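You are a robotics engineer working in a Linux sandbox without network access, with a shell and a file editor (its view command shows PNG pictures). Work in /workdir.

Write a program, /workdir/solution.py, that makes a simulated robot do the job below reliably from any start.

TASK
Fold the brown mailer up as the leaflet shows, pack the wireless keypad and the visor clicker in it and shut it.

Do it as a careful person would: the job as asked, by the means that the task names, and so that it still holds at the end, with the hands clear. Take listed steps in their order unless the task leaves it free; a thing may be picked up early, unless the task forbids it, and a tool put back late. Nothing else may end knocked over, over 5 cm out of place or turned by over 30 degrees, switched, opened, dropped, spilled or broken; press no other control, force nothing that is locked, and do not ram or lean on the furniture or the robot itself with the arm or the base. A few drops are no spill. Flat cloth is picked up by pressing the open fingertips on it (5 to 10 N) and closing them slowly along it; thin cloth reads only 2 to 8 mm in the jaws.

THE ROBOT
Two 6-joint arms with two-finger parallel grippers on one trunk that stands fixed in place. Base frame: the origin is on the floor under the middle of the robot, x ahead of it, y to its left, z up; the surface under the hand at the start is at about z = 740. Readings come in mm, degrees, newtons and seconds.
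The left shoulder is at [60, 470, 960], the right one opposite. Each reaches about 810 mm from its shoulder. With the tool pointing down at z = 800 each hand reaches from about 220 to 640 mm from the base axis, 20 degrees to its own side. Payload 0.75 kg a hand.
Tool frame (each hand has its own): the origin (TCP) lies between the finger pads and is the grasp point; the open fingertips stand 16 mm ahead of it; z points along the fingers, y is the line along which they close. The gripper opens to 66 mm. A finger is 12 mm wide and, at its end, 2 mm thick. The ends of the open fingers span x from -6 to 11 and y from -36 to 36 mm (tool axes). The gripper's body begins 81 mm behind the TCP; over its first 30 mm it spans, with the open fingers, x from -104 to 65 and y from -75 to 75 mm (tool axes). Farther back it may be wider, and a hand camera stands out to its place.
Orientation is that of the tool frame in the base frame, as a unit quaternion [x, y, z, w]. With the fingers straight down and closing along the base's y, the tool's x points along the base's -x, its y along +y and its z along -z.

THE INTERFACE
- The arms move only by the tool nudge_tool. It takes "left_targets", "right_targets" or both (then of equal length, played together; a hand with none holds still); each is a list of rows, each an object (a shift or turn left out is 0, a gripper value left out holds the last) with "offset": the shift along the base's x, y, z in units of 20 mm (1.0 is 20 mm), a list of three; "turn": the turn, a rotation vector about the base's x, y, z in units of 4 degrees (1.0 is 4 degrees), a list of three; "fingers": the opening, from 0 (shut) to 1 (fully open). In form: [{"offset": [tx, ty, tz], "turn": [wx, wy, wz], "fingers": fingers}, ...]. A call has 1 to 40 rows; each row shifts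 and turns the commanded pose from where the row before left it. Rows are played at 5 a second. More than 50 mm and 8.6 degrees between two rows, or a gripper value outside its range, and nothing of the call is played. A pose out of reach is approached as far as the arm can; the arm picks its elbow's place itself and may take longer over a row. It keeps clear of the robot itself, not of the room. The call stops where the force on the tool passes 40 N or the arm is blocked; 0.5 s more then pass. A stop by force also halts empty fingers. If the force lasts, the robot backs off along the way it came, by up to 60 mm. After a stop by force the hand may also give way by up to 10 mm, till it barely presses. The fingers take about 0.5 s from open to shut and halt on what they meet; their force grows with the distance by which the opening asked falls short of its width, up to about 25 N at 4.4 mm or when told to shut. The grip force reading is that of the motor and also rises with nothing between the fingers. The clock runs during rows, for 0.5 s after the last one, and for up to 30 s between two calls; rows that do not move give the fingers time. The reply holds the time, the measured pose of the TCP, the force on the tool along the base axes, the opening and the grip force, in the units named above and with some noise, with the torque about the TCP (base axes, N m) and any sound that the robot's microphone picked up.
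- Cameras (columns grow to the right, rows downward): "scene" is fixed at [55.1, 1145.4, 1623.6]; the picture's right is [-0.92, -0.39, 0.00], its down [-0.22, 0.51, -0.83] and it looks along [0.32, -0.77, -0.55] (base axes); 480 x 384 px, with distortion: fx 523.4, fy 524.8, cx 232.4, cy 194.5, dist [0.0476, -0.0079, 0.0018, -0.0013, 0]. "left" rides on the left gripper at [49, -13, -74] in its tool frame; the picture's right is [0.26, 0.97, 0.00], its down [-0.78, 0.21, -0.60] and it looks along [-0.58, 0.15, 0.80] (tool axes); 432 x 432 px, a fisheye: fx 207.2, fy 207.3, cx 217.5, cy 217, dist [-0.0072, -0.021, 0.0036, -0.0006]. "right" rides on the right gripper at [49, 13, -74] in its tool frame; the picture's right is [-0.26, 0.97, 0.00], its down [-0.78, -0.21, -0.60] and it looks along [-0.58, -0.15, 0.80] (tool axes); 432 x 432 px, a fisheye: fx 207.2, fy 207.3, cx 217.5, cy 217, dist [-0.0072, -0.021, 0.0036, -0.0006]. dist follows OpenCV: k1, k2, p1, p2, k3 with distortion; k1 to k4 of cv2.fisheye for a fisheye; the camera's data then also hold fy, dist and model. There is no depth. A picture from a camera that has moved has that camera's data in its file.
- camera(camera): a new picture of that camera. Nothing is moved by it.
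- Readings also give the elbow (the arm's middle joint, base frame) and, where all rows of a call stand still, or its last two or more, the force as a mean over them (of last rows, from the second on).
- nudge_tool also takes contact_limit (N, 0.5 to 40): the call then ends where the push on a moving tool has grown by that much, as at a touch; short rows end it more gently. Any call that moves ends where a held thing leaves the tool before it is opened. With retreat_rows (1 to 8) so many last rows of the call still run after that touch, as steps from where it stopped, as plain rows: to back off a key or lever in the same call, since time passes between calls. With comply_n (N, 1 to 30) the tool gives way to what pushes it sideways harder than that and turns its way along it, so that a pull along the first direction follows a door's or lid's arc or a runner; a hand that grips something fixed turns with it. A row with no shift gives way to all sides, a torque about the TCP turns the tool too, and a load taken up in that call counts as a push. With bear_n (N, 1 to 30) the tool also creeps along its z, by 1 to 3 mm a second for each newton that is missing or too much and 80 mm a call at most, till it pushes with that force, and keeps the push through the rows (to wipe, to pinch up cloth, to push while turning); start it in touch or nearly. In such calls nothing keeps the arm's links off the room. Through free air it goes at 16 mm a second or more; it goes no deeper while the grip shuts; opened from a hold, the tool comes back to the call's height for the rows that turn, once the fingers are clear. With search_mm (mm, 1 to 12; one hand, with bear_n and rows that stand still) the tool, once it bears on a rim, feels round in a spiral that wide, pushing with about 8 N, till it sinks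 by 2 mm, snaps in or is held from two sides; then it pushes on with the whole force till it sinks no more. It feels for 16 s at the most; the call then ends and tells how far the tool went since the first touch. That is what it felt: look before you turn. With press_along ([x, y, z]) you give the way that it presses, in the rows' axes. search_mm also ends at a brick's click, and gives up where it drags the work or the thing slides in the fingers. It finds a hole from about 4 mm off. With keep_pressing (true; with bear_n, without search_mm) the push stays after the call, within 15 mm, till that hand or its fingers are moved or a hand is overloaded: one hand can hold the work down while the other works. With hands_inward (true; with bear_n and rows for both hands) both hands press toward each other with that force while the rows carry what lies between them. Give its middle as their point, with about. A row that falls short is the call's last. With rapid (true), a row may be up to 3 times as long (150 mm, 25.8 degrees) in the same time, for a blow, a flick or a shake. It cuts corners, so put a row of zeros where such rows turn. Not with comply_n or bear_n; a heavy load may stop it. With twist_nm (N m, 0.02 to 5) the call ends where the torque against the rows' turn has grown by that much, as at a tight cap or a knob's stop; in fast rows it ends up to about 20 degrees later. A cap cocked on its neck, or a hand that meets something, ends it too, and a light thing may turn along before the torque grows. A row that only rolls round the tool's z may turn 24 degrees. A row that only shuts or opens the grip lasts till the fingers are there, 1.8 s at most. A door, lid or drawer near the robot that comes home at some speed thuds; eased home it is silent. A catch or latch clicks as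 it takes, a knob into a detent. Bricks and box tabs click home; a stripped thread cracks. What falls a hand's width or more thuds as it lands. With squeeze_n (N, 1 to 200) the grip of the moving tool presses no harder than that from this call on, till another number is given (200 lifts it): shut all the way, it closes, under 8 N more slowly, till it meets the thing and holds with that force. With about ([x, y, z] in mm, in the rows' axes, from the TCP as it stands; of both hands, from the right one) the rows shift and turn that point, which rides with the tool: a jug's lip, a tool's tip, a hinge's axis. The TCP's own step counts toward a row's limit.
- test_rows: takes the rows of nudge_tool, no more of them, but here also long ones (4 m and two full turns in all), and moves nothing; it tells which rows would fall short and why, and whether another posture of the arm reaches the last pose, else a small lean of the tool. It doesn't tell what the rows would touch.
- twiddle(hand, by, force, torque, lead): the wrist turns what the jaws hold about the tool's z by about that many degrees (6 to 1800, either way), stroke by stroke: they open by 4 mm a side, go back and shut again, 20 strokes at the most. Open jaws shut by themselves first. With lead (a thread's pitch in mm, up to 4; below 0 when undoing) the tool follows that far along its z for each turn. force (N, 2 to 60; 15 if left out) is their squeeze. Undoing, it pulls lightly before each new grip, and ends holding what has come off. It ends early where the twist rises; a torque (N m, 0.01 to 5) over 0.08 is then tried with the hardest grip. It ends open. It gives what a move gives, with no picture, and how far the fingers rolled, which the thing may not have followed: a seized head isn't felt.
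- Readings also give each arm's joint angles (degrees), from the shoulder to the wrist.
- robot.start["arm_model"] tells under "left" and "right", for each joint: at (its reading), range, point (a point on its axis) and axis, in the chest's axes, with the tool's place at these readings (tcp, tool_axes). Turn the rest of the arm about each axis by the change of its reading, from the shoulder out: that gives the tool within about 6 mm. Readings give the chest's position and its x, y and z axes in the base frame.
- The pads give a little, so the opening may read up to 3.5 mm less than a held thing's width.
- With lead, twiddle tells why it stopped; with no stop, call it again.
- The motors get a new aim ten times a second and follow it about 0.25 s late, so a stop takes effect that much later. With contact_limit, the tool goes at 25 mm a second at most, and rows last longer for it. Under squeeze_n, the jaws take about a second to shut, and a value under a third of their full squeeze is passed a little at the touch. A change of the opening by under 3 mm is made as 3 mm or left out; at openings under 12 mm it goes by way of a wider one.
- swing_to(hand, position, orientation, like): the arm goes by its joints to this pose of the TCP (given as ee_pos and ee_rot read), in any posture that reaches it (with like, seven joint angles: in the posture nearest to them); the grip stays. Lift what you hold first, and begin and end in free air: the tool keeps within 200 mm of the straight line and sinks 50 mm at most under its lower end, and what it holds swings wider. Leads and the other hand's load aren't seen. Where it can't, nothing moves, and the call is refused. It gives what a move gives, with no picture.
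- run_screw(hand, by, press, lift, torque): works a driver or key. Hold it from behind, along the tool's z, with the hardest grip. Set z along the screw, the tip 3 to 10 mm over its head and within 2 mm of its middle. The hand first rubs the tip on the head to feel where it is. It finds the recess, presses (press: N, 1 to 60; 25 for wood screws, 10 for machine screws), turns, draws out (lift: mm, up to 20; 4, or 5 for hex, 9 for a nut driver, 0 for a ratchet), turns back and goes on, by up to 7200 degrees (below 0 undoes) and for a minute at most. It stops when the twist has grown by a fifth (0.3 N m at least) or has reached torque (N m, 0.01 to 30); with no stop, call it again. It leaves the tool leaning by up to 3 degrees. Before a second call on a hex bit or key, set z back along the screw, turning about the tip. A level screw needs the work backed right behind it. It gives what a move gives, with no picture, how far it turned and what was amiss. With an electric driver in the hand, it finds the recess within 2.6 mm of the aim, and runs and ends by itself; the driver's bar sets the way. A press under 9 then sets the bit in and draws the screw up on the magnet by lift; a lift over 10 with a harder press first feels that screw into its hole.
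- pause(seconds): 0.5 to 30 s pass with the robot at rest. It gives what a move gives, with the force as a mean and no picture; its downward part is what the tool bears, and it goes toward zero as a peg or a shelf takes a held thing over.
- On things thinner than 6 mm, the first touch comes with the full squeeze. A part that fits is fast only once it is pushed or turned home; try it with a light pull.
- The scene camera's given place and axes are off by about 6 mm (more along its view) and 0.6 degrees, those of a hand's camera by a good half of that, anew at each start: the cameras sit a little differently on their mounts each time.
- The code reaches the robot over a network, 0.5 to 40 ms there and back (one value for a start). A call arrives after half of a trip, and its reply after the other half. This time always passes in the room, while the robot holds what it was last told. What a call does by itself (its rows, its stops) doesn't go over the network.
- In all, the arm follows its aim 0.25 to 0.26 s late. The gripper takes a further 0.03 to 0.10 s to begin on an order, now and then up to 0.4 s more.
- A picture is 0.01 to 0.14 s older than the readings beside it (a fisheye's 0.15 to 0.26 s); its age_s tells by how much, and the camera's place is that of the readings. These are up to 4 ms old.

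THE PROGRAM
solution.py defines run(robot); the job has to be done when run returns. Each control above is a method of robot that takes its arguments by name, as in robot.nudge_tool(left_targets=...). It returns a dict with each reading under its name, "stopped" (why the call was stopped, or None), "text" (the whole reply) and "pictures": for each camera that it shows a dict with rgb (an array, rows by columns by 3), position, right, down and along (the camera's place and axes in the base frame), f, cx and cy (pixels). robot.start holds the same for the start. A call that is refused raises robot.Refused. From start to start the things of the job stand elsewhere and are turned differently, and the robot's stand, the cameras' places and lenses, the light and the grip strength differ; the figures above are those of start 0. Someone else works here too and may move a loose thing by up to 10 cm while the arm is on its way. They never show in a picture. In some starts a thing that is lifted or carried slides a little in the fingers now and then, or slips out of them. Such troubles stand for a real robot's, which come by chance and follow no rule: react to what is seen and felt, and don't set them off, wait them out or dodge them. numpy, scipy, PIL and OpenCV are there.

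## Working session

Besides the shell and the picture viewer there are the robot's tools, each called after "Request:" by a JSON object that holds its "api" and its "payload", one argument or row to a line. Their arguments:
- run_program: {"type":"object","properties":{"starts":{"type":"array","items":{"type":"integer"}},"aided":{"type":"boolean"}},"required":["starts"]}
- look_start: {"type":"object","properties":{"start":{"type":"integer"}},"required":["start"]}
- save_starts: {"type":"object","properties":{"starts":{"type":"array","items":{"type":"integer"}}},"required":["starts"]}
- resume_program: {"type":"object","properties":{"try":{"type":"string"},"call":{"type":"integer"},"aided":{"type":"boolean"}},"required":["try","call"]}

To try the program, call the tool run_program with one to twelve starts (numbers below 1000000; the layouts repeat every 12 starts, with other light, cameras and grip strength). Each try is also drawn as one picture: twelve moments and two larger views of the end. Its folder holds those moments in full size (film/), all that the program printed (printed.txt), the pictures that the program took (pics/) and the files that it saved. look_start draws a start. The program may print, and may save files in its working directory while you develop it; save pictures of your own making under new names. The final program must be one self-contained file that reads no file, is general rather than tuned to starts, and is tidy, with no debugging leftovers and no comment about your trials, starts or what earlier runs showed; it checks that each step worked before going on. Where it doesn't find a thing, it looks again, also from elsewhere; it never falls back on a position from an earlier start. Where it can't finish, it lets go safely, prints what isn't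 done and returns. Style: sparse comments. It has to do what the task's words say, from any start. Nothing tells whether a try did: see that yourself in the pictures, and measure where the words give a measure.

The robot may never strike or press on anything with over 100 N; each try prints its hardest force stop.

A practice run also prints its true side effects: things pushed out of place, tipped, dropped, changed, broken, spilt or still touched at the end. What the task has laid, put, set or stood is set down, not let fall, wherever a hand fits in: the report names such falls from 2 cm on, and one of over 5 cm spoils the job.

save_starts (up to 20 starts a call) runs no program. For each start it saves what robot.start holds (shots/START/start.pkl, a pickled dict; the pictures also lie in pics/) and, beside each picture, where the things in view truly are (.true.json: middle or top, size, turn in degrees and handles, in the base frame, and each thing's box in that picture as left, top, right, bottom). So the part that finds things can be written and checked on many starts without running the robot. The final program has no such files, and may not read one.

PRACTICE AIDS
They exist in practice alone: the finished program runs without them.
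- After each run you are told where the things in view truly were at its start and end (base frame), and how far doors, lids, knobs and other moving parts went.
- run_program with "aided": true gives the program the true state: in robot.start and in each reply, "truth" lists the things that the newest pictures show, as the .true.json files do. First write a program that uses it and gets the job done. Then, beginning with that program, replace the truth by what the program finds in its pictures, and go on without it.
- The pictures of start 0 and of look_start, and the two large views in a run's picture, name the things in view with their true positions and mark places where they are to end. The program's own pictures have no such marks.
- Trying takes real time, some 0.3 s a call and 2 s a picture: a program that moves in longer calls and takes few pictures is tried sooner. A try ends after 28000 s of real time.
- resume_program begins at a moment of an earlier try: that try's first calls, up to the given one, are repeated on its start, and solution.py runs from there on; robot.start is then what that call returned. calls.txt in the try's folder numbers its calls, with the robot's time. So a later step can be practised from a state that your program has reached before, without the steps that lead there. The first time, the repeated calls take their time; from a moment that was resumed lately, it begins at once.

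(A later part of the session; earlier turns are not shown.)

```bash
cd /workdir && cat src/b_model.py src/c_fit.py src/i_find.py
```

```text
# -------------------------------------------------------------- the mailer
# Its frame lies on the table under the middle of the floor panel: x to the right, y toward the lid.

CARD = 3.0
HALF_X, HALF_Y, WALL = 88.5, 56.5, 61.0


def both_halves(half):
    return half + [(-x, y) for x, y in reversed(half)]


def blank():
    """Panel name: parent, a point of its crease, the way it lies from there, its outline."""
    panels = {
        "floor": (None, (0, 0), (0, 1), both_halves([(88.5, -56.5), (88.5, 56.5)])),
        "front": ("floor", (0, -56.5), (0, -1), both_halves([(85, -117.3), (85, -56.5)])),
        "back": ("floor", (0, 56.5), (0, 1), both_halves([(85, 56.5), (85, 117.5)])),
        "lid": ("back", (0, 117.5), (0, 1), both_halves([(77, 117.5), (77, 227)])),
        "tuck": ("lid", (0, 227), (0, 1), both_halves([(72, 227), (72, 264), (69.5, 273), (63, 279.5), (54, 282)])),
    }
    ear = [(85, 59), (133, 59), (137, 63), (137, 99.5), (113, 114.5), (85, 114.5)]
    wing = [(77, 120), (90, 123), (102, 130), (112, 139.5), (121, 151.5), (128, 166), (128, 202.5), (77, 221.5)]
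    for hand, s in SIDE.items():
        for name, parent, x, outline in (
                ("front ear", "front", 85, [(x, -y) for x, y in reversed(ear)]),
                ("back ear", "back", 85, ear),
                ("outer", "floor", 88.5, [(88.5, -57.7), (149.3, -57.7), (149.3, 57.7), (88.5, 57.7)]),
                ("top", hand + " outer", 149.3, [(149.3, -53.7), (156.3, -53.7), (156.3, 53.7), (149.3, 53.7)]),
                ("inner", hand + " top", 156.3, [(156.3, -53.7), (215, -51.7), (215, 51.7), (156.3, 53.7)]),
                ("wing", "lid", 77, wing)):
            panels[hand + " " + name] = (parent, (s * x, 0), (s, 0), [(s * a, b) for a, b in outline[::s]])
    return {name: (parent, np.array([*crease, CARD / 2]), np.array([*way, 0.0]), np.array(outline, float))
            for name, (parent, crease, way, outline) in panels.items()}


PANELS = blank()
CREASES = [name for name in PANELS if name != "floor"]


def unfold(M, angles):
    """For each panel, the transform from the flat blank to where it is now."""
    frames = {"floor": M}
    for name in CREASES:
        parent, crease, way, _ = PANELS[name]
        R = turn(np.cross(way, UP) * angles.get(name, 0.0))
        frames[name] = frames[parent] @ pose(crease - R @ crease, R)
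    return frames


def rim_samples(step=5.0):
    """Points along each panel's outline: the panel, the point, the outward normal."""
    rows = []
    for k, (_, _, _, outline) in enumerate(PANELS.values()):
        for a, b in zip(outline, np.roll(outline, -1, 0)):
            n, out = int(norm(b - a) / step), unit((b[1] - a[1], a[0] - b[0]))
            rows += [(k, *(a + (b - a) * (i + 0.5) / n), CARD / 2, *out, 0) for i in range(n)]
    rows = np.array(rows)
    return rows[:, 0].astype(int), rows[:, 1:4], rows[:, 4:7]


RIM_PANEL, RIM_POINT, RIM_OUT = rim_samples()


def depth_in(outline, xy):
    """How far points lie inside a convex outline."""
    edge = np.roll(outline, -1, 0) - outline
    out = unit(edge[:, ::-1] * (1, -1))
    return ((outline * out).sum(1) - xy @ out.T).min(-1)


def cast(frames, eye, rays, grow=0.0):
    """For each ray, the distance to the first panel that it meets, and that panel's number."""
    best, which = np.full(len(rays), np.inf), np.full(len(rays), -1)
    for k, name in enumerate(PANELS):
        F = frames[name]
        o, d = (eye - F[:3, 3]) @ F[:3, :3], rays @ F[:3, :3]
        t = (CARD / 2 - o[2]) / np.where(np.abs(d[:, 2]) < 1e-6, 1e-6, d[:, 2])
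        hit = (t > 0) & (t < best) & (depth_in(PANELS[name][3], o[:2] + t[:, None] * d[:, :2]) > -grow)
        best[hit], which[hit] = t[hit], k
    return best, which


# ------------------------------------------------- fitting it to pictures

def rim_now(frames, index, lift):
    F = np.array([frames[name] for name in PANELS])[RIM_PANEL[index]]
    return np.einsum("nij,nj->ni", F[:, :3, :3], RIM_POINT[index] + lift[:, None] * UP) + F[:, :3, 3]


def contours(view, frames):
    """The rim samples that hide something: number, face, pixel, outward way in the picture, and whether they hide card."""
    index, eye = np.arange(len(RIM_PANEL)), view.T[:3, 3]
    R = np.array([frames[name][:3, :3] for name in PANELS])[RIM_PANEL]
    P = rim_now(frames, index, np.zeros(len(index)))
    out, face = np.einsum("nij,nj->ni", R, RIM_OUT), R[:, :, 2]
    sight = unit(P - eye)
    across = unit(np.cross(sight, np.cross(face, out)))
    across *= np.sign((across * out).sum(1))[:, None]
    lift = CARD / 2 * np.sign((across * face).sum(1))
    P = P + lift[:, None] * face
    far = norm(P - eye, axis=1)
    beside = unit(P + across * (3.5 * far / view.focus[0] + 1.5)[:, None] - eye)
    pixel = view.project(P)
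    along = unit(view.project(P + 0.5 * np.cross(face, out)) - pixel)
    way = along[:, ::-1] * (1, -1)
    way *= np.sign(((view.project(P + 0.5 * across) - pixel) * way).sum(1))[:, None]
    behind = cast(frames, eye, beside)[0] - far
    ok = (behind > 14) & view.inside(pixel, 5) & (np.abs((sight * face).sum(1)) > 0.15)
    return index[ok], lift[ok], pixel[ok], way[ok], np.isfinite(behind[ok])


def match_edges(view, frames, reach, inner=False):
    """Seeks the step from brown to not brown near each contour sample; against card, a step in brightness will do."""
    index, lift, pixel, way, on_card = contours(view, frames)
    steps = np.arange(-reach - 2, reach + 2.1, 0.5)
    line = pixel[:, None] + way[:, None] * steps[:, None]
    warm, light = view.sample(view.warm, line), view.sample(view.light, line)
    brown = warm > view.neutral + 0.06
    lit = view.inside(line) & (light > np.where(brown, 0.12, 0.36) * view.white)
    shade = 0.3 * np.log(light + 0.1 * view.white)
    slope = np.where(on_card[:, None], np.abs(shade[:, 3:-5] - shade[:, 5:-3]), warm[:, 3:-5] - warm[:, 5:-3])
    step = np.where(on_card[:, None], 2.5 * slope * brown[:, :-8] * brown[:, 8:] * inner, warm[:, :-8] - warm[:, 8:])
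    step = (step > 0.045) & lit[:, :-8] & lit[:, 8:]
    k = np.clip((step * slope * (1 - 0.4 * (steps[4:-4] / reach) ** 2)).argmax(1), 1, slope.shape[1] - 2)
    i = np.arange(len(k))
    a, b, c = slope[i, k - 1], slope[i, k], slope[i, k + 1]
    offset = steps[k + 4] + 0.25 * np.clip((a - c) / np.minimum(a - 2 * b + c, -1e-9), -1, 1)
    ok = step[i, k]
    seen = lit[:, len(steps) // 2 - 4] & lit[:, len(steps) // 2 + 4] & (inner | ~on_card)
    return index[ok], lift[ok], (pixel + way * offset[:, None])[ok], way[ok], int(seen.sum())


def locate_camera(view, frames, reach=28):
    """Moves the view's camera till the mailer's outline fits. Returns the number and share of samples that do."""
    for r in [r for r in (28, 20, 12, 6) if r <= reach] + [3, 2]:
        index, lift, found, way, seen = match_edges(view, frames, r)
        if len(index) < 40:
            return 0, 0.0
        P = rim_now(frames, index, lift)
        fit = least_squares(lambda x: ((view.project(P, view.T @ small(x)) - found) * way).sum(1),
                            np.zeros(6), loss="cauchy", f_scale=max(0.5, r / 6), max_nfev=12)
        view.T = view.T @ small(fit.x)
    good = np.abs(fit.fun) < 1
    view.matches = index[good], lift[good], found[good], way[good]
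    return int(good.sum()), good.sum() / max(seen, 1)


# A state is the mailer's x, y and yaw, followed by the angles of its creases.

def hangs_on(panel, crease):
    return panel == crease or panel != "floor" and hangs_on(PANELS[panel][0], crease)


TURNS_WITH = np.array([[hangs_on(panel, crease) for crease in CREASES] for panel in PANELS])
LEAST = np.array([-np.inf] * 3 + [-70 if "ear" in name else -3 for name in CREASES])
OUTLINES = [np.c_[P, np.full(len(P), CARD / 2)] for P in (np.linspace(o, np.roll(o, -1, 0), 1 + 12 // len(o), False, axis=1).reshape(-1, 2)
                                                           for _, _, _, o in PANELS.values())]


def state_frames(x):
    return unfold(on_table(*x[:3]), dict(zip(CREASES, x[3:])))


def refine(views, x, prior, spread, reaches):
    """Fits a state to the edges in views. Returns it with the number of samples that fit and of those in sight."""
    for reach in reaches:
        frames, rows, misses, seen = state_frames(x), [], [], 0
        hinges = np.array([x[:3] * (1, 1, 0)] + [at(frames[name], PANELS[name][1]) for name in CREASES])
        axes = np.radians([UP] + [frames[name][:3, :3] @ np.cross(PANELS[name][2], UP) for name in CREASES])
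        for view in views:
            index, lift, found, way, count = match_edges(view, frames, reach, reach < 7)
            P = rim_now(frames, index, lift)
            miss = ((view.project(P + np.tri(4, 3, -1)[:, None] * (1 - np.tri(4, 3, -2))[:, None]) - found) * way).sum(2)
            slope = (miss[1:] - miss[0]).T
            turns = np.einsum("ni,nki->nk", slope, np.cross(axes, P[:, None] - hinges))
            rows.append(np.c_[slope[:, :2], turns[:, 0], turns[:, 1:] * TURNS_WITH[RIM_PANEL[index]]])
            misses.append(miss[0])
            seen += count
        J, miss, step = np.vstack(rows), np.concatenate(misses), np.zeros(len(x))
        for _ in range(5):
            weight = 0.25 / (1 + ((miss + J @ step) / max(0.8, reach / 4)) ** 2)
            step = -np.linalg.solve(J.T * weight @ J + np.diag(spread ** -2.0), J.T * weight @ miss + (x - prior) / spread ** 2)
        x = np.maximum(x + step, LEAST)
    return x, int((np.abs(miss + J @ step) < 1.5).sum()), seen


def agreement(views, x):
    """How much of what is brown a state covers, less what it covers that is plainly not."""
    frames = state_frames(x)
    P, total = np.vstack([at(frames[name], outline) for name, outline in zip(PANELS, OUTLINES)]), 0.0
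    for view in views:
        cover = np.zeros(view.evidence.shape, np.uint8)
        for outline in np.split(np.int32(8 * view.project(P)), np.cumsum([len(o) for o in OUTLINES])[:-1]):
            cv2.fillPoly(cover, [outline], 1, shift=4)
        total += view.evidence[cover > 0].sum()
    return total


def scan(views, x, prior, spread, which):
    """Tries the whole likely range of some of a state's numbers, one after the other."""
    for k in which:
        values = np.r_[x[k], prior[k] + spread[k] * np.linspace(-2.5, 2.5, 19)]
        trials = np.tile(x, (len(values), 1))
        trials[:, k] = np.maximum(values, LEAST[k])
        x = max(trials, key=lambda t: agreement(views, t) - 8 * ((t[k] - prior[k]) / spread[k]) ** 2)
    return x


def fit_mailer(views, prior, spread):
    """The state that fits views best, starting from a guess, and the share of edge samples that it explains."""
    wide = [k for k in range(3, len(prior)) if spread[k] > 7]
    starts = [prior, scan(views, prior, prior, spread, [0, 1, 2] * 2 * bool(spread[0] > 7) + wide + [0, 1, 2] + wide)]
    fits = [refine(views, x, prior, spread, (12, 8, 5, 3, 2)) for x in starts]
    x, good, seen = max(fits, key=lambda fit: agreement(views, fit[0]) + 3 * fit[1])
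    return x, good / max(seen, 60)


# ------------------------------------------------ finding things on the table

CELL = 4.0
GRID_X, GRID_Y = np.arange(40, 1100, CELL), np.arange(-720, 900, CELL)
GRID = np.stack(np.meshgrid(GRID_X, GRID_Y, [TABLE], indexing="ij"), -1)[:, :, 0]
LEAFLET = Solid((0, -210, 210, -97, 97), (265, -210, 210, -3, 3), step=20.0)
ROUND_LEAFLET = Solid((0, -218, 218, -105, 105), (273, -218, 218, -9, 9), step=20.0)

# Size, and the print on the top face as patches of (x, y, width, length, grey).
ITEMS = {"clicker": ((40, 72, 17), [(0, 0, 39, 71, 0.25), (0, 21.5, 27, 12.5, 0.9), (0, 5, 27, 12.5, 0.9), (0, -23, 26, 4, 0.55)]),
         "keypad": ((46, 114, 18), [(0, 0, 46, 114, 1.0), (0, -39, 35, 12, 0.42)]
                    + [(x, y, 10, 11, 0.48) for x in (-12.5, 0, 12.5) for y in (26.5, 11.5, -3.5, -18.5)])}


def from_above(view, layer, points, dark=0.36):
    """A layer of a picture at points in the room, and where the picture shows them."""
    pixels = view.project(points)
    steep = unit(view.T[:3, 3] - points)[..., 2] > 0.3
    return view.sample(layer, pixels), view.inside(pixels, 6) & steep & (view.sample(view.light, pixels) > dark * view.white)


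def patch(x, y, radius, cell, z=0.0):
    steps = np.arange(-radius, radius + 0.1, cell)
    return np.stack(np.meshgrid(x + steps, y + steps, [TABLE + z], indexing="ij"), -1)[:, :, 0]


def correlate(image, kernel):
    return cv2.filter2D(image.astype(np.float32), -1, kernel.astype(np.float32), borderType=cv2.BORDER_CONSTANT)


def middle_value(layers, seen):
    """The median over the pictures that show each point, and how many do."""
    count = np.sum(seen, 0)
    ranked = np.sort(np.where(seen, layers, 1e6), 0)
    low, high = [np.take_along_axis(ranked, np.maximum(k, 0)[None], 0)[0] for k in ((count - 1) // 2, count // 2)]
    return (low + high) / 2 * (count > 0), count


def guess_blank(view):
    """The place at which the flat blank best covers what is brown in a picture."""
    warm, seen = from_above(view, view.warm, GRID[::2, ::2])
    brown = np.where(seen, np.clip((warm - np.percentile(warm[seen], 30)) / 0.06 - 1, -1, 1), 0)
    best = (-np.inf, None)
    for yaw in range(-180, 180, 5):
        shape = np.zeros((81, 81), np.uint8)
        for _, _, _, outline in PANELS.values():
            cv2.fillConvexPoly(shape, (outline @ rot(2, yaw)[:2, :2].T / (2 * CELL) + 40.5)[:, ::-1].astype(int), 1)
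        kernel = 1.7 * shape - 0.7 * cv2.dilate(shape, np.ones((7, 7)))
        score = correlate(brown, kernel) * (norm(GRID[::2, ::2, :2], axis=2) < 650)
        i, j = np.unravel_index(score.argmax(), score.shape)
        best = max(best, (score[i, j] / np.abs(kernel).sum(), (GRID_X[2 * i], GRID_Y[2 * j], yaw)))
    return best


def off_blank(M, points):
    """How far points lie outside the flat blank."""
    xy = at(inv(M), points)[..., :2]
    return -np.max([depth_in(outline, xy) for _, _, _, outline in PANELS.values()], 0)


def find_table(views, M):
    """The outline of the table top, and the place of the leaflet that takes a bite out of it."""
    away, tints, seens = off_blank(M, GRID), [], []
    for view in views:
        tint, seen = from_above(view, np.log(view.smooth + 5) @ np.float32([1, -1.5, 0.5]), GRID)
        ring = seen & (away > 12) & (away < 60)
        if ring.sum() > 200:
            tints.append(tint - np.median(tint[ring]))
            seens.append(seen)
    tint, count = middle_value(tints, seens)
    free = cv2.morphologyEx(((np.abs(tint) < 0.026) & (count > 0)).astype(np.uint8), cv2.MORPH_OPEN, np.ones((5, 5)))
    labels = cv2.connectedComponents(free)[1]
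    free = np.isin(labels, labels[(away < 30) & (labels > 0)])
    corners = GRID[free][:, :2]
    outline = corners[ConvexHull(corners).vertices]
    free |= away < 10
    bite = ~free & (depth_in(outline, GRID[..., :2]) > 12)
    best, window = (-np.inf, None), patch(0, 0, 260, CELL)
    for yaw in np.arange(-180, 0, 1.5):
        out = (np.abs(window @ rot(2, yaw))[..., :2] - LEAFLET.high[:2]).max(-1)
        score = correlate(bite, out < 0) + correlate(free, np.where(out < 0, -1.0, out < 20))
        i, j = np.unravel_index(score.argmax(), score.shape)
        best = max(best, (score[i, j], (GRID_X[i], GRID_Y[j], yaw)))
    return outline, on_table(*best[1])


def weigh(view, table, things):
    """Marks in a half-size picture what must be card and what cannot be. The robot is dark, and counts as neither."""
    pixels = np.stack(np.meshgrid(*[np.arange(0, n, 2) for n in view.light.shape[::-1]]), -1)
    eye, rays = view.T[:3, 3], view.rays(pixels)
    ground = eye + rays * (TABLE - eye[2]) / np.minimum(rays[..., 2:], -1e-6)
    brown = np.clip((view.warm[::2, ::2] - view.neutral - 0.06) / 0.025, -1, 1)
    lit = cv2.erode(np.uint8(view.light > 0.36 * view.white), np.ones((3, 3)))[::2, ::2]
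    view.evidence = np.where(brown > 0, depth_in(table, ground[..., :2]) > 0, lit) * brown * view.inside(pixels)
    for solid, T in things:
        hidden = cv2.fillConvexPoly(np.zeros(brown.shape), cv2.convexHull(np.int32(view.project(at(T, solid.points)) / 2)), 1)
        view.evidence[(hidden > 0) & ((brown > 0) | (solid is not ROUND_LEAFLET))] = 0


def printed(name, xy, blur):
    """The grey of an item's top face, and of the table round it."""
    grey = np.full(xy.shape[:-1], 0.6)
    for x, y, w, h, tone in ITEMS[name][1]:
        share = np.clip(0.5 - (np.abs(xy - (x, y)) - (w / 2, h / 2)) / (2 * blur), 0, 1).prod(-1)
        grey += share * (tone - grey)
    return grey


def likeness(name, view, place, cell=1.5):
    """How well a picture shows an item's top face at a place (x, y, yaw, height)."""
    w, h, _ = ITEMS[name][0]
    P = np.stack(np.meshgrid(np.arange(-w / 2, w / 2 + 0.1, cell), np.arange(-h / 2, h / 2 + 0.1, cell), [place[3]]), -1)[:, :, 0]
    light, seen = from_above(view, view.light, at(on_table(*place[:3]), P), 0)
    return np.corrcoef(light.ravel(), printed(name, P[..., :2], 1.8).ravel())[0, 1] if seen.all() and light.std() > 1 else 0.0


def seek_item(name, views, points):
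    """The best matches for an item, either way round, in a grid of points at the height of its top."""
    cell, (w, h, _) = points[1, 0, 0] - points[0, 0, 0], ITEMS[name][0]
    layers, seens = zip(*[from_above(view, view.light / view.white, points, 0.12) for view in views])
    light, count = middle_value(layers, seens)
    found, window = [], patch(0, 0, 72, cell)
    for yaw in range(-180, 180, 8):
        xy = (window @ rot(2, yaw))[..., :2]
        mask = (np.abs(xy) < (w / 2 + 6, h / 2 + 6)).all(-1)
        kernel = printed(name, xy, cell)
        kernel = unit(((kernel - kernel[mask].mean()) * mask).ravel()).reshape(mask.shape)
        spread = correlate(light ** 2, mask) - correlate(light, mask) ** 2 / mask.sum()
        score = correlate(light, kernel) / np.sqrt(np.abs(spread) + 1e-3 * mask.sum()) * (count > 0)
        i, j = np.unravel_index(score.argmax(), score.shape)
        found.append((score[i, j], (*points[i, j, :2], yaw)))
    best = max(found)[1]
    return best, max(f for f in found if abs(wrap(f[1][2] - best[2])) > 90)[1]


def find_item(name, views, around=None, radius=150, raised=0.0):
    """An item's place (x, y, yaw) on the table, or None."""
    z, fits = ITEMS[name][0][2] + raised, []
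    for first in seek_item(name, views, GRID + z * UP if around is None else patch(*around[:2], radius, 2.5, z)):
        scores = np.array([likeness(name, view, (*first, z), 3) for view in views])
        best = [views[k] for k in np.argsort(-scores)[:3] if scores[k] >= min(0.8 * scores.max(), scores.max())]
        fits.append(minimize(lambda x: -np.mean([likeness(name, view, (*x, z)) for view in best]), first, method="Nelder-Mead",
                             options={"initial_simplex": first + 3 * np.tri(4, 3, -1), "xatol": 0.2, "fatol": 0.002}))
    fit = min(fits, key=lambda fit: fit.fun)
    print('item', name, fit.x, [float(round(-f.fun, 2)) for f in fits])  # DEV
    return fit.x if -fit.fun > (0.55 if raised else 0.72) else None
```

```bash
cd /workdir && cat src/k_move.py src/m_pack.py dev/harness.py
```

```text
# ------------------------------------------- moving the blank and the items

SPOT = np.array([388.0, -22.0, -91.0])  # where both arms reach all of the blank's flaps
OUTLINE = RIM_POINT[::3]
SLIDE_POINTS = (125, 0), (70, -10), (112, 85), (100, 178), (40, 175)
BARE_SPOT = {"clicker": -11.0, "keypad": 42.0}  # where, along its top, an item has no keys

# A point of the crease, the flap's way and length, the angle that it is lifted to, the hand's stance and its push.
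BACK_HOOK = (99, HALF_Y, 0), (0, 1, 0), 58, 40, (0, -90), 14
FRONT_HOOK = (-22, -HALF_Y, 0), (0, -1, 0), 61, 58, (0, -90), 14
SIDE_HOOK = (HALF_X, 0, 0), (1, 0, 0), 126.5, 48, (0, 90), 8


def low_hand_points():
    """Where the hands come close to the table while they fold."""
    poses = [fork_pose(0, 66, x, 44) for x in (150, 110, 72)]
    poses += [hook_pose(crease, way, stance, 0, length + 12) for crease, way, length, _, stance, _ in (BACK_HOOK, FRONT_HOOK, SIDE_HOOK)]
    P = np.vstack([surface(hand_parts(T, 66)) for T in poses])
    P = P[P[:, 2] < 27] * (1, 1, 0)
    return np.vstack([P, P[np.abs(P[:, 1]) < 50] * (-1, 1, 1)])


def outward(hand, point, tilt, swivel=0.0, roll=0.0):
    """The tool, leaning away from its shoulder."""
    return lean(tilt, heading(point - shoulder(hand)) + swivel * SIDE[hand], roll * SIDE[hand])


def nearer_hand(place):
    return min(HANDS, key=lambda hand: norm(place[:3, 3] - shoulder(hand)))


def grip_pose(name, flip, pitch, cant=0.0, along=0.0, depth=11.0):
    """The tool across an item's width, in the item's frame."""
    R = rot(1, cant) @ rot(2, 90 + flip) @ DOWN @ rot(1, pitch)
    return tip_at(rot(2, flip) @ (0, along, ITEMS[name][0][2] - depth), R)


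class Mover(Watcher):
    """Making room to work."""

    held = None  # the item that was last picked up, and the shape of the grip

    def on_top(self, points):
        return depth_in(self.table, points[..., :2])

    def work_spot(self):
        """The place near the ideal one that is best for the leaflet and the table's edges."""
        leaflet = self.obstacles["leaflet"][1]
        elbowroom = np.array([(x, 135, 110) for x in range(-330, 331, 30)])
        crease, way, length, top, stance, _ = BACK_HOOK
        farthest = hook_pose(crease, way, stance, top, length + 7)

        def cost(shift):
            M = on_table(*(SPOT + shift))
            card, hands = LEAFLET.gap(leaflet, at(M, OUTLINE)), LEAFLET.gap(leaflet, at(M, elbowroom))
            walls = self.on_top(at(M, [(-84, 0, 0), (84, 0, 0), (0, -40, 0)])).min()
            fork = self.on_top(at(M, [(150, 100, 0), (190, 180, 0)])).min()
            q = self.hands["right"].solve(M @ farthest)
            elbow = 0 if q is None else q[2]
            short = np.maximum([(20 - card) / 4, (10 - hands) / 18, (45 - walls) / 15, (30 - fork) / 15, (36 - elbow) / 5], 0)
            return (short ** 2).sum() + (np.divide(shift, (13, 28, 2.5)) ** 2).sum()

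        return on_table(*(SPOT + min(product(range(-18, 15, 4), range(-24, 43, 6), (-4, -2, 0, 2)), key=cost)))

    def slide_path(self, target):
        """Places of the blank on its way to a target, clear of the leaflet and well on the table."""
        leaflet, ts = self.obstacles["leaflet"][1], np.linspace(0, 1, 17)

        def path(bulge):
            return [shifted(between(self.M, target, t), sin(180 * t) * bulge) for t in ts]

        def cost(bulge):
            places = path(bulge)[1:-1]
            gap = min(LEAFLET.gap(leaflet, at(M, OUTLINE)) for M in places)
            support = min(self.on_top(at(M, (0, 30, 0))) for M in places)
            return norm(bulge) + 8 * max(15 - gap, 0) + 3 * max(60 - support, 0)

        return path(min((rot(2, a) @ (r, 0, 0) for r in (0, 20, 40, 70) for a in range(0, 360, 45)), key=cost))

    def slide(self, path):
        """Drags the flat blank with a fingertip of each hand."""
        H, places, offers = self.hands, path[::4], {}
        self.employ("right")
        for h in HANDS:
            room, offers[h] = self.room(h, []), []
            cards = [P[P[:, 2] > TABLE + 9] for P in (card_points(unfold(M, self.angles)) for M in places)]
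            for xy, tilt, swivel, roll in stances(SLIDE_POINTS, (20, 33, 45), (0, 35), (0, 30, -30)):
                point = np.array([SIDE[h] * xy[0], xy[1], CARD])
                R = outward(h, at(places[2], point), tilt, swivel, roll)
                poses = [tip_against(at(M, point), -UP, R) for M in places]
                flat = abs(cast(self.frames(), at(self.M, point + 300 * UP), -UP[None])[0][0] - 300) < 4
                if flat and min(self.on_top(at(M, point)) for M in places) > 15 and all(H[h].solve(T, 5) is not None for T in poses):
                    parts = [arm_parts(H[h], H[h].solve(T), 0) for T in poses]
                    if min(*map(room, parts), *map(gap_to, parts, cards)) > 8 and abs(R[2, 1]) < 0.5:
                        offers[h].append((point, R, parts))
        for pair in stances(*[range(len(offers[h])) for h in HANDS]):
            (a, _, left), (b, _, right) = grips = [offers[h][i] for h, i in zip(HANDS, pair)]
            if norm(a - b) > 160 and all(gap_between(A, B) > 20 for A, B in zip(left, right)):
                break
        else:
            raise Trouble("the hands cannot slide the mailer")
        print('slide', a, b, pair)  # DEV
        for h, (point, R, _) in zip(HANDS, grips):
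            self.bear(h, self.planned(tip_against(at(self.M, point), -UP, R)), 15)
        start = {h: H[h].target for h in HANDS}
        steps = path[1:] if self.astray(path[-1], 50, 15) else path[4::4]
        tips = {h: np.array([at(M @ inv(self.M) @ start[h], TIP) for M in [self.M] + steps]) for h in HANDS}
        H.run({h: H.joint_path(h, [tip_at(tip, start[h][:3, :3]) for tip in tips[h][1:]]) for h in HANDS}, 2,
              {h: 6 * unit(np.diff(tips[h], axis=0)) - 15 * UP for h in HANDS})
        for _ in range(2):
            misses = {h: (tips[h][-1] - at(H[h].T, TIP)) * (1, 1, 0) for h in HANDS}
            pushes = {h: H[h].push * (1, 1, 0) + 0.7 * (H[h].stiffness() @ misses[h]) * (1, 1, 0) for h in HANDS}
            H.run({h: [H[h].goal] for h in HANDS}, 2, {h: [f * min(1, 12 / norm(f)) - 15 * UP] for h, f in pushes.items()})
        print('  slid', [at(H[h].T, TIP) - tips[h][-1] for h in HANDS])  # DEV
        self.M = path[-1]
        for h in HANDS:
            self.let_go(h)
        self.park(*HANDS)

    def make_room(self):
        """Brings the blank to where it can be folded, setting aside what lies in the way."""
        target = self.work_spot()
        print('spot', target[:2, 3], round(heading(target[:, 0]), 1))  # DEV
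        for tries in range(8):
            self.see_blank()
            there = not self.astray(target, *np.multiply((7, 2), max(1, tries / 2.5)))
            path = [self.M] if there else self.slide_path(target)
            if not self.clear(path):
                if there:
                    self.spot = target
                    return self.see()
                self.slide(path)
        raise Trouble("the mailer cannot be brought within reach")

    def clear(self, path):
        """Sets aside the items that the blank or the hands would meet. Returns whether there were any."""
        busy = np.vstack([card_points(unfold(M, {}))[::2] for M in path] + [at(path[-1], low_hand_points())])
        busy[:, 2], views, moved = TABLE + 5, [self.hands.look(h) for h in HANDS], False
        for name in ITEMS:
            place = find_item(name, views, self.whereabouts(name)[:2, 3])
            if place is not None:
                self.note(name, place)
            if BLOCKS[name].gap(self.whereabouts(name), busy) < 9:
                self.set_aside(name, busy)
                moved = True
        return moved

    def grips(self, name, place, hand, shapes):
        """The ways in which a hand can take an item that lies at a place."""
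        arm, room, card = self.hands[hand], self.room(hand), card_points(self.frames())
        for shape in shapes:
            T = place @ grip_pose(name, *shape)
            q, above = arm.solve(T, 5), arm.solve(shifted(T, 65 * UP), 4)
            if q is not None and above is not None and q[2] > 20:
                parts = arm_parts(arm, q, 66)
                if min(room(parts), gap_to(parts[2:], card), gap_to(parts[:2], card)) > 3:
                    yield shape

    def pick(self, name, hand, shapes):
        """Lifts an item off the table. Returns the shape of the grip."""
        H, width = self.hands, ITEMS[name][0][0]
        for _ in range(8):
            place = self.whereabouts(name)
            del self.obstacles[name]
            shape = next(self.grips(name, place, hand, shapes), None)
            self.obstacles[name] = BLOCKS[name], place
            if shape is None:
                self.draw_near(name, hand)
                continue
            H.grip(hand, 66.0)
            self.travel(hand, H[hand].solve(shifted(place @ grip_pose(name, *shape), 65 * UP)))
            H.settle(hand, 3.0, 2)
            self.note(name, find_item(name, [H.look(hand)], place[:2, 3]))
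            now = self.obstacles.get(name, (None, None))[1]
            if now is None or norm((now - place)[:2, 3]) > 12 or abs(heading((inv(place) @ now)[:, 0])) > 8:
                continue
            T = now @ grip_pose(name, *shape)
            H.move(hand, shifted(T, 22 * UP))
            H.settle(hand, 1.5, 3)
            H.move(hand, T, 6)
            H.settle(hand, 1.5, 2)
            H.grip(hand, 0.0)
            H.move(hand, shifted(T, 12 * UP), 6)
            if abs(H[hand].width + 1.5 - width) < 4.5:
                H[hand].load = [(self.obstacles.pop(name)[0], inv(grip_pose(name, shape[0], shape[1], 0, *shape[3:])))]
                self.held = name, shape
                return shape
            H.move(hand, T, 6)
            H.grip(hand, 66.0)
            H.move(hand, shifted(T, 50 * UP))
        raise Trouble(f"the {name} cannot be picked up")

    def carry(self, hand, name, T):
        """Takes a held item to a pose of the tool. Returns whether it is still held."""
        H = self.hands
        H.move(hand, shifted(H[hand].target, 25 * UP), 8)
        self.travel(hand, H.joint_path(hand, [T])[0])
        if H.grip(hand, 0.0) < ITEMS[name][0][0] - 8:
            H[hand].load = []
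        return bool(H[hand].load)

    def set_aside(self, name, busy):
        hand = nearer_hand(self.whereabouts(name))
        self.pick(name, hand, stances((0, 180), (0, 12, -12, 24, -24), (0, 8, -8)))
        self.put_down(hand, busy)
        self.park(hand)

    def put_down(self, hand, busy=np.zeros((0, 3))):
        """Sets the item in a hand on a free part of the table."""
        H, (name, shape) = self.hands, self.held
        block, others, start = BLOCKS[name], surface(list(self.obstacles.values())), H[hand].target[:2, 3]
        busy, spots = np.vstack([busy, card_points(self.frames())]), []
        busy[:, 2] = TABLE + 5
        for x, y, yaw in product(range(230, 680, 12), range(-500, 600, 12), range(0, 180, 30)):
            place = on_table(x, y, yaw)
            far = norm(place[:2, 3] - shoulder(hand)[:2])
            if far < 600 and self.on_top(place[:3, 3]) > 30:
                gap = min(block.gap(place, busy[norm(busy - place[:3, 3], axis=1) < 95]), block.gap(place, others) - 10)
                if gap > 11:
                    overhang = max(-self.on_top(at(place, block.points)).min(), -20)
                    spots.append((norm(place[:2, 3] - start) - 9 * gap + 5 * overhang + 4 * max(far - 550, 0), (x, y, yaw)))
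        shapes = [(flip, shape[1], 0, *shape[3:]) for flip in (0, 180)]
        spot, shape = next(((spot, shape) for _, spot in sorted(spots) for shape in self.bare_grips(name, on_table(*spot), hand, shapes)),
                           (None, shape))
        T = H[hand].target if spot is None else on_table(*spot) @ grip_pose(name, *shape)
        print('aside', name, spot, shape)  # DEV
        if spot is None or self.carry(hand, name, shifted(T, 30 * UP)):
            H.move(hand, shifted(T, 5 * UP), 6)
            H.touch(hand)
            self.release(hand, 66.0)
            H.move(hand, shifted(T, 50 * UP))
            self.note(name, spot)

    def bare_grips(self, name, place, hand, shapes):
        load, self.hands[hand].load = self.hands[hand].load, []
        found = list(self.grips(name, place, hand, shapes))
        self.hands[hand].load = load
        return found

    def release(self, hand, opening):
        self.hands.press(hand, 0)
        self.hands.grip(hand, opening)
        self.hands[hand].load = []

    def draw_near(self, name, hand):
        """Drags an item by its top to where a hand can take it."""
        H, place, block = self.hands, self.whereabouts(name), BLOCKS[name]
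        point, start = at(place, (0, BARE_SPOT[name], block.high[2])), place[:3, 3]
        del self.obstacles[name]
        things = np.vstack([surface(list(self.obstacles.values())), card_points(self.frames())])
        now = block.gap(place, things)
        shapes = stances((0, 180), (0, 12, -12))
        for r, way in product(range(40, 260, 20), range(0, 360, 15)):
            step = rot(2, way) @ (r, 0, 0)
            if (self.on_top(start + step) > 45 and all(block.gap(shifted(place, t * step), things) > min(now, 12) - 1 for t in (0.3, 0.6, 1))
                    and all(any(self.grips(name, shifted(place, t * step) @ pose(R=rot(2, a)), hand, shapes)) for t, a in ((0.8, 0), (1, 15), (1, -15)))):
                break
        else:
            raise Trouble(f"the {name} is out of reach")

        def plan(*stance):
            return [(self.planned(tip_against(point + t * step, -UP, outward(hand, point, *stance))), {}) for t in (0, 0.5, 1)]

        first, _, last = plan(*self.choose(hand, stances((30, 42, 54, 10, 62, -18), (0, 25, -25), (0, 25, -25)), plan, enough=12))
        print('draw', name, step)  # DEV
        self.bear(hand, first[0], 5)
        H.move(hand, shifted(H[hand].target, step), 8)
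        self.let_go(hand)
        self.obstacles[name] = block, shifted(place, step)


# ----------------------------------------------------------------- packing
# The upright lid leaves room for the hand only if it leans to the front and sets an item down toward the back.
# The items end side by side, clear of where the wings and the tuck come down.

# An item's middle, its slant, the height of its lower edge, and how far to the right of its middle it is held.
PACKING = {"clicker": (-33, 10, 18.5, 6, 0), "keypad": (6, 30, 26, 3, 17)}


def packing_pose(name, hand):
    (x, y, slant, lift, _), half = PACKING[name], ITEMS[name][0][0] / 2
    return pose((x, y - half, CARD + lift), rot(0, slant)) @ pose((0, half, 0), rot(2, 90 * SIDE[hand]))


def nudge_pose(x, y, z):
    """The shut fingers inside the box, turned so that the hand clears both the lid and the front wall."""
    return tip_at(np.array([x, y, z]), lean(np.interp(y, (-20, 50), (6, 35)), 90, 180))


class Packer(Builder):
    """Putting the items into the box."""

    def bring_near(self):
        """Slides the box to where both hands reach round its lid."""
        corners = np.c_[PANELS["floor"][3], np.zeros(4)]

        def cost(xy):
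            overhang = 8 - self.on_top(at(on_table(*xy, -90), corners)).min()
            return norm((xy[0] - 340, 0.7 * (xy[1] + 5))) + 3 * max(overhang, 0)

        self.spot, self.bending = on_table(*min(product(range(340, 400, 5), range(-40, 30, 5)), key=cost), -90), ()
        for _ in range(3):
            if self.astray(self.spot, 10, 3):
                self.move_to(self.spot)

    def put_in(self, name):
        """Carries an item into the box and lets go of it there. Returns the hand."""
        H, hand = self.hands, nearer_hand(self.whereabouts(name))
        along, out = -SIDE[hand] * PACKING[name][4], rot(0, PACKING[name][2]) @ UP
        self.park(OTHER[hand])
        shape = self.pick(name, hand, stances((0, 180), (0, 12, -12), (0, 8, -8), (along,), (8.0,)))
        T = packing_pose(name, hand) @ grip_pose(name, 0, shape[1], 0, along, 8.0)
        if self.carry(hand, name, self.M @ shifted(T, 85 * out)):
            H.settle(hand, 2.0, 3)
            self.see(parked=False)
            H.move(hand, self.M @ shifted(T, 22 * out), 8)
            H.settle(hand, 1.0, 3)
            H.move(hand, self.M @ T, 4)
            H.grip(hand, ITEMS[name][0][0] + 4.0)
            H[hand].load = []
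            H.move(hand, self.M @ shifted(T, 25 * out), 5)
            H.move(hand, self.M @ shifted(T, 85 * out))
        return hand

    def see_inside(self, name, hand):
        """Looks for an item in the box, from more than one place if need be. Returns whether it is there."""
        H = self.hands
        self.contents.pop(name, None)
        H.grip(hand, 66.0)
        for aside in (None, (0, 0, 15), (25, -10, 25), (-25, -10, 25)):
            if aside:
                self.travel(hand, H.joint_path(hand, [self.M @ shifted(nudge_pose(PACKING[name][0], 0, 95), aside)])[0])
            self.see(parked=False)
            place = find_item(name, [H.look(hand)], self.M[:2, 3], 90, CARD)
            place = None if place is None else inv(self.M) @ shifted(on_table(*place), CARD * UP)
            if place is not None and abs(place[0, 3]) < HALF_X and abs(place[1, 3]) < HALF_Y:
                self.contents[name] = place
                return True
        return False

    def shove(self, hand, x, first, last, back):
        """Sweeps the shut fingers along the floor, toward the front or the back."""
        self.park(OTHER[hand])
        self.employ(hand)
        x *= SIDE[hand]
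        self.reach(hand, nudge_pose(x, first, 28), back)
        self.go(hand, [nudge_pose(x, y, 11) for y in np.linspace(first, last, 6)], 4)
        self.go(hand, [nudge_pose(x, last + 7 * np.sign(first - last), 20), nudge_pose(x, -4, 95)])

    def pack(self, name):
        hand = "left" if name == "clicker" else "right"
        self.begin(hand)
        if name in self.obstacles or not self.see_inside(name, hand):
            if not self.see_inside(name, self.put_in(name)):
                raise Trouble(f"the {name} is not in the box")
        for _ in range(2):
            x, y = self.contents[name][:2, 3]
            print('  packed', name, x, y)  # DEV
            if name == "clicker" and y > -18:
                self.shove(hand, x, min(y + 37, 48), 2.5, rot(0, 32) @ (0, 0, 60))
            elif name == "keypad" and 5 < y < 25:
                self.shove(hand, max(x, 23), y - 37, 2, 60 * UP)
            else:
                break
            if not self.see_inside(name, hand):
                raise Trouble(f"the {name} is not to be seen in the box")
# ---- dev harness
import os, pickle, threading, time, sys, builtins, traceback
np.set_printoptions(precision=1, suppress=True, linewidth=200)
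ODDS = 30
LOG = None
def print(*a, loud=False, **k):
    if LOG is None or loud: builtins.print(*a, **k)
    if LOG is not None: builtins.print(*a, file=LOG, flush=True, **k)
class Spy:
    """wraps the robot: watchdog, call count, truth, picture log"""
    def __init__(s, robot):
        s.r = robot; s.start = robot.start; s.Refused = robot.Refused; s.n = 0; s.truth = {}; s.t = time.time(); s.log = []; s.last = robot.start; s.odd = 0
        s.note(robot.start)
        def dog():
            while True:
                time.sleep(5)
                if time.time() - s.t > 400: builtins.print('WATCHDOG', flush=True); os._exit(3)
        threading.Thread(target=dog, daemon=True).start()
    def note(s, r):
        for t in r.get('truth', []) or []: s.truth[t['name'].replace('brown mailer ', '')] = dict(t, call=s.n)
    def __getattr__(s, name):
        def f(**kw):
            try: r = getattr(s.r, name)(**kw)
            except s.Refused as e: print(f'  [{s.n}] REFUSED', str(e)[:200]); raise
            s.n += 1; s.t = time.time(); s.note(r); assert s.n < 6000
            if name != 'camera' and name != 'test_rows':
                s.last = r
                with open('forces.txt', 'a') as g: g.write(f"{s.n} {r['time']:.0f} {name[:5]} {''.join(h[0] for h in HANDS if h + '_targets' in kw)} " + ' | '.join(f"{np.array(r[h + '_ee_pos'])} F {np.array(r[h + '_ft_force'])} {norm(r[h + '_ft_force']):.0f} w {r[h + '_grip_width']}" for h in HANDS) + ' ' + '>'.join(f.name for f in traceback.extract_stack()[-6:-1]) + '\n')
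                odd = [l for l in r['text'].split('\n') if l.split(':')[0].replace(' ', '_') not in KNOWN and 'joints allow' not in l and 'stops so far' not in l]
                if odd: print(f'  [{s.n}] ODD', '; '.join(odd)[:170]); s.odd += bool(r['stopped']); assert s.odd < ODDS, 'too odd'
            return r
        return f
    def M(s):
        m = s.truth['brown mailer']; return on_table(*m['centre'][:2], m['yaw'])
    def angles(s, since=-99):
        return {SHORT(k): t['now'] for k, t in s.truth.items() if 'now' in t and t['call'] > since}
    def brief(s):
        if 'brown mailer' not in s.truth: return ''
        m = s.truth['brown mailer']
        now = {'box': f"{m['centre'][0]:.0f},{m['centre'][1]:.0f},{m['yaw']:.0f}", **{ABBR(SHORT(k)): round(t['now']) for k, t in sorted(s.truth.items()) if 'now' in t}}
        old = s.__dict__.get('shown', {}); s.shown = now
        return (f"TILT {m['tilt']} " if m.get('tilt') else '') + ' '.join(f'{k}={v}' for k, v in now.items() if v != old.get(k, 0))
def SHORT(k): return k.replace(' wall top', ' top').replace(' wall', '').replace('lid wing', 'wing').replace(' flap', '')
def ABBR(k): return k.replace('left ', 'L').replace('right ', 'R').replace('front ear', 'fe').replace('back ear', 'be')
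KNOWN = {'time', 'chest_position', 'chest_axes'} | {h + '_' + k for h in HANDS for k in ('ee_pos', 'ee_rot', 'ft_force', 'moment', 'grip_width', 'finger_force', 'joint_angles', 'elbow', 'mean_force')}
def state(W, h, tip=TIP):
    a = W.hands[h]; Mi = inv(W.frame)
    return f"{h[0]} tip {at(Mi @ a.T, tip)} aim {at(Mi @ a.target, tip)} F {Mi[:3,:3] @ a.force} w {a.width}"
def caller(depth=2): return sys._getframe(depth).f_code.co_name
class Dev(Job):
    G = None; TRUE = True
    def keep(self, V, tag, **kw):
        R = self.hands.robot; aided = 'brown mailer' in R.truth
        if self.G is None and aided: self.G = self.M @ inv(R.M())
        rec = dict(tag=tag, n=R.n, views=[(v.camera, v.n, v.T) for v in V], M=self.M, angles=dict(self.angles), worker=self.worker, true=R.angles(V[0].n - 1), stale=R.angles(), trueM=self.G @ R.M() if aided else None,
                   arms={h: (self.hands[h].q, self.hands[h].width, self.hands[h].error) for h in HANDS}, items={k: R.truth[k] for k in ('wireless keypad', 'visor clicker') if k in R.truth}, G=self.G, **kw)
        with open('sees.pkl', 'ab') as f: pickle.dump(rec, f)
        return rec
    def views(self, *a):
        V = super().views(*a); self.seen = V
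        return V
    def failed(self, e):
        print('   ^ at', self.hands.robot.n, [f.name for f in traceback.extract_tb(e.__traceback__)][1:])
        self.fails = getattr(self, 'fails', 0) + 1; assert self.fails < 14, 'too many failures'
        self.snap('failed', ('left', 'right', 'scene'))
    def snap(self, tag, cams=None):
        H = self.hands; V = [H.look(c) for c in cams or (self.worker, 'scene')]
        for v in V:
            if v.camera == 'scene' and self.scene is not None: v.T = self.scene
        self.keep(V, tag, free=()); print(f'[{H.robot.n}] {tag}:', H.robot.brief(), '|', state(self, self.worker)); mark(self)
    def see(self, *free, **kw):
        R = self.hands.robot; before = self.M, dict(self.angles); err = None
        try: super().see(*free, **kw)
        except Trouble as e:
            if 'to be seen' not in str(e): raise
            err = e
        now = self.M, self.angles; self.M, self.angles = before
        rec = self.keep(self.seen, caller(), free=[self.named(n) for n in free], kw=kw, got=now, share=self.share, contents=dict(self.contents), obstacles={k: v[1] for k, v in self.obstacles.items()}); self.M, self.angles = now
        off = {k: a for k, a in rec['true'].items() if abs(self.angles.get(k, 0) - a) > (13 if k.split()[-1] in ('top', 'inner', 'ear') else 5)}
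        D = np.eye(4) if rec['trueM'] is None else inv(rec['trueM']) @ self.M
        print(f'[{R.n}] {caller()}:', R.brief(), '| saw', ' '.join(f'{ABBR(self.named(n))}={self.angle(n):.0f}' for n in free), f'{self.share:.2f}',
              'OFF ' + ' '.join(f'{ABBR(k)}={self.angles.get(k, 0):.0f}/{a:.0f}' for k, a in off.items()) if off else '', f'FIT {D[:2,3]} {heading(D[:,0]):.1f}' if norm(D[:2,3]) > 3.5 or abs(heading(D[:,0])) > 1.7 else '')
        if rec['trueM'] is not None:
            assert R.truth['brown mailer'].get('tilt', 0) < 40, 'box tipped'
            bad = {k: a for k, a in off.items() if abs(self.angles.get(k, 0) - a) > 22}
            if self.TRUE and (bad or err or norm(D[:2, 3]) > 9): print('  CORRECTED'); self.angles.update(rec['true']); self.M = rec['trueM']; err = None
        mark(self)
        if err: raise err
    def see_blank(self):
        super().see_blank(); R = self.hands.robot
        if 'brown mailer' in R.truth: self.G = self.M @ inv(R.M())
def mark(W, name=None):
    R = W.hands.robot; n = R.n + W.base; os.makedirs('m', exist_ok=True)
    d = {k: v for k, v in W.__dict__.items() if k not in ('hands', 'obstacles', 'seen', 'base')}
    pickle.dump(dict(arms={h: {k: v for k, v in W.hands[h].__dict__.items() if k != 'load'} for h in HANDS}, n=n, world=d, obstacles={k: v[1] for k, v in W.obstacles.items()}, truth=R.truth, clicks=W.hands.clicks), open(f'm/{n}.pkl', 'wb'))
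    if name: print(f'MARK {name} call {n} t {R.last["time"]:.0f} cpu {time.process_time():.0f}')
_look = Hands.look
def look(self, camera):
    v = _look(self, camera); v.n = self.robot.n; return v
Hands.look = look
def begin(robot, path=None, quiet=True, cls=None):
    global LOG
    if quiet: LOG = open('log.txt', 'w')
    R = Spy(robot); H = Hands(R); W = (cls or Dev)(H); W.base = 0
    import re; W.start = int((re.findall(r'start(\d+)', os.getcwd()) or [-1])[-1]); print(os.getcwd())
    if path:
        C = pickle.load(open(path, 'rb')); W.base = C['n']; W.__dict__.update(C['world']); H.clicks = C['clicks']
        for h in HANDS: H[h].__dict__.update(C['arms'][h]); H[h].lag = np.clip(H[h].lag, LAG - 1.2, LAG + 1.2)
        W.obstacles = {k: (BLOCKS.get(k, ROUND_LEAFLET), T) for k, T in C['obstacles'].items()}
        R.truth = {k: dict(t, call=-9) for k, t in C['truth'].items()}; R.n = W.base; W.base = 0
    return R, H, W
def play(W, first=0, last=99):
    R = W.hands.robot
    for k, step in enumerate(W.steps()):
        if first <= k <= last:
            try: ok = W.attempt(*step)
            except Exception as e:
                print(traceback.format_exc()[-900:]); print(f'CRASH {e!r} in', [f.name for f in traceback.extract_tb(e.__traceback__)][1:], loud=True); ok = False
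            if not ok: print(f'FAILED step {k} {step[0]} at call {R.n + W.base} t {R.last["time"]:.0f}', loud=True); return False
            mark(W, str(k))
    print(f'done, t {R.last["time"]:.0f} cpu {time.process_time():.0f} stops {R.odd} retries {getattr(W, "fails", 0)}', loud=True); return True
def inbox(W, name):
    R = W.hands.robot; t = R.truth[{'clicker': 'visor clicker', 'keypad': 'wireless keypad'}[name]]
    return at(inv(R.M()), t['centre']), round(wrap(t['yaw'] - R.truth['brown mailer']['yaw'])), t.get('tilt'), t['call']
```

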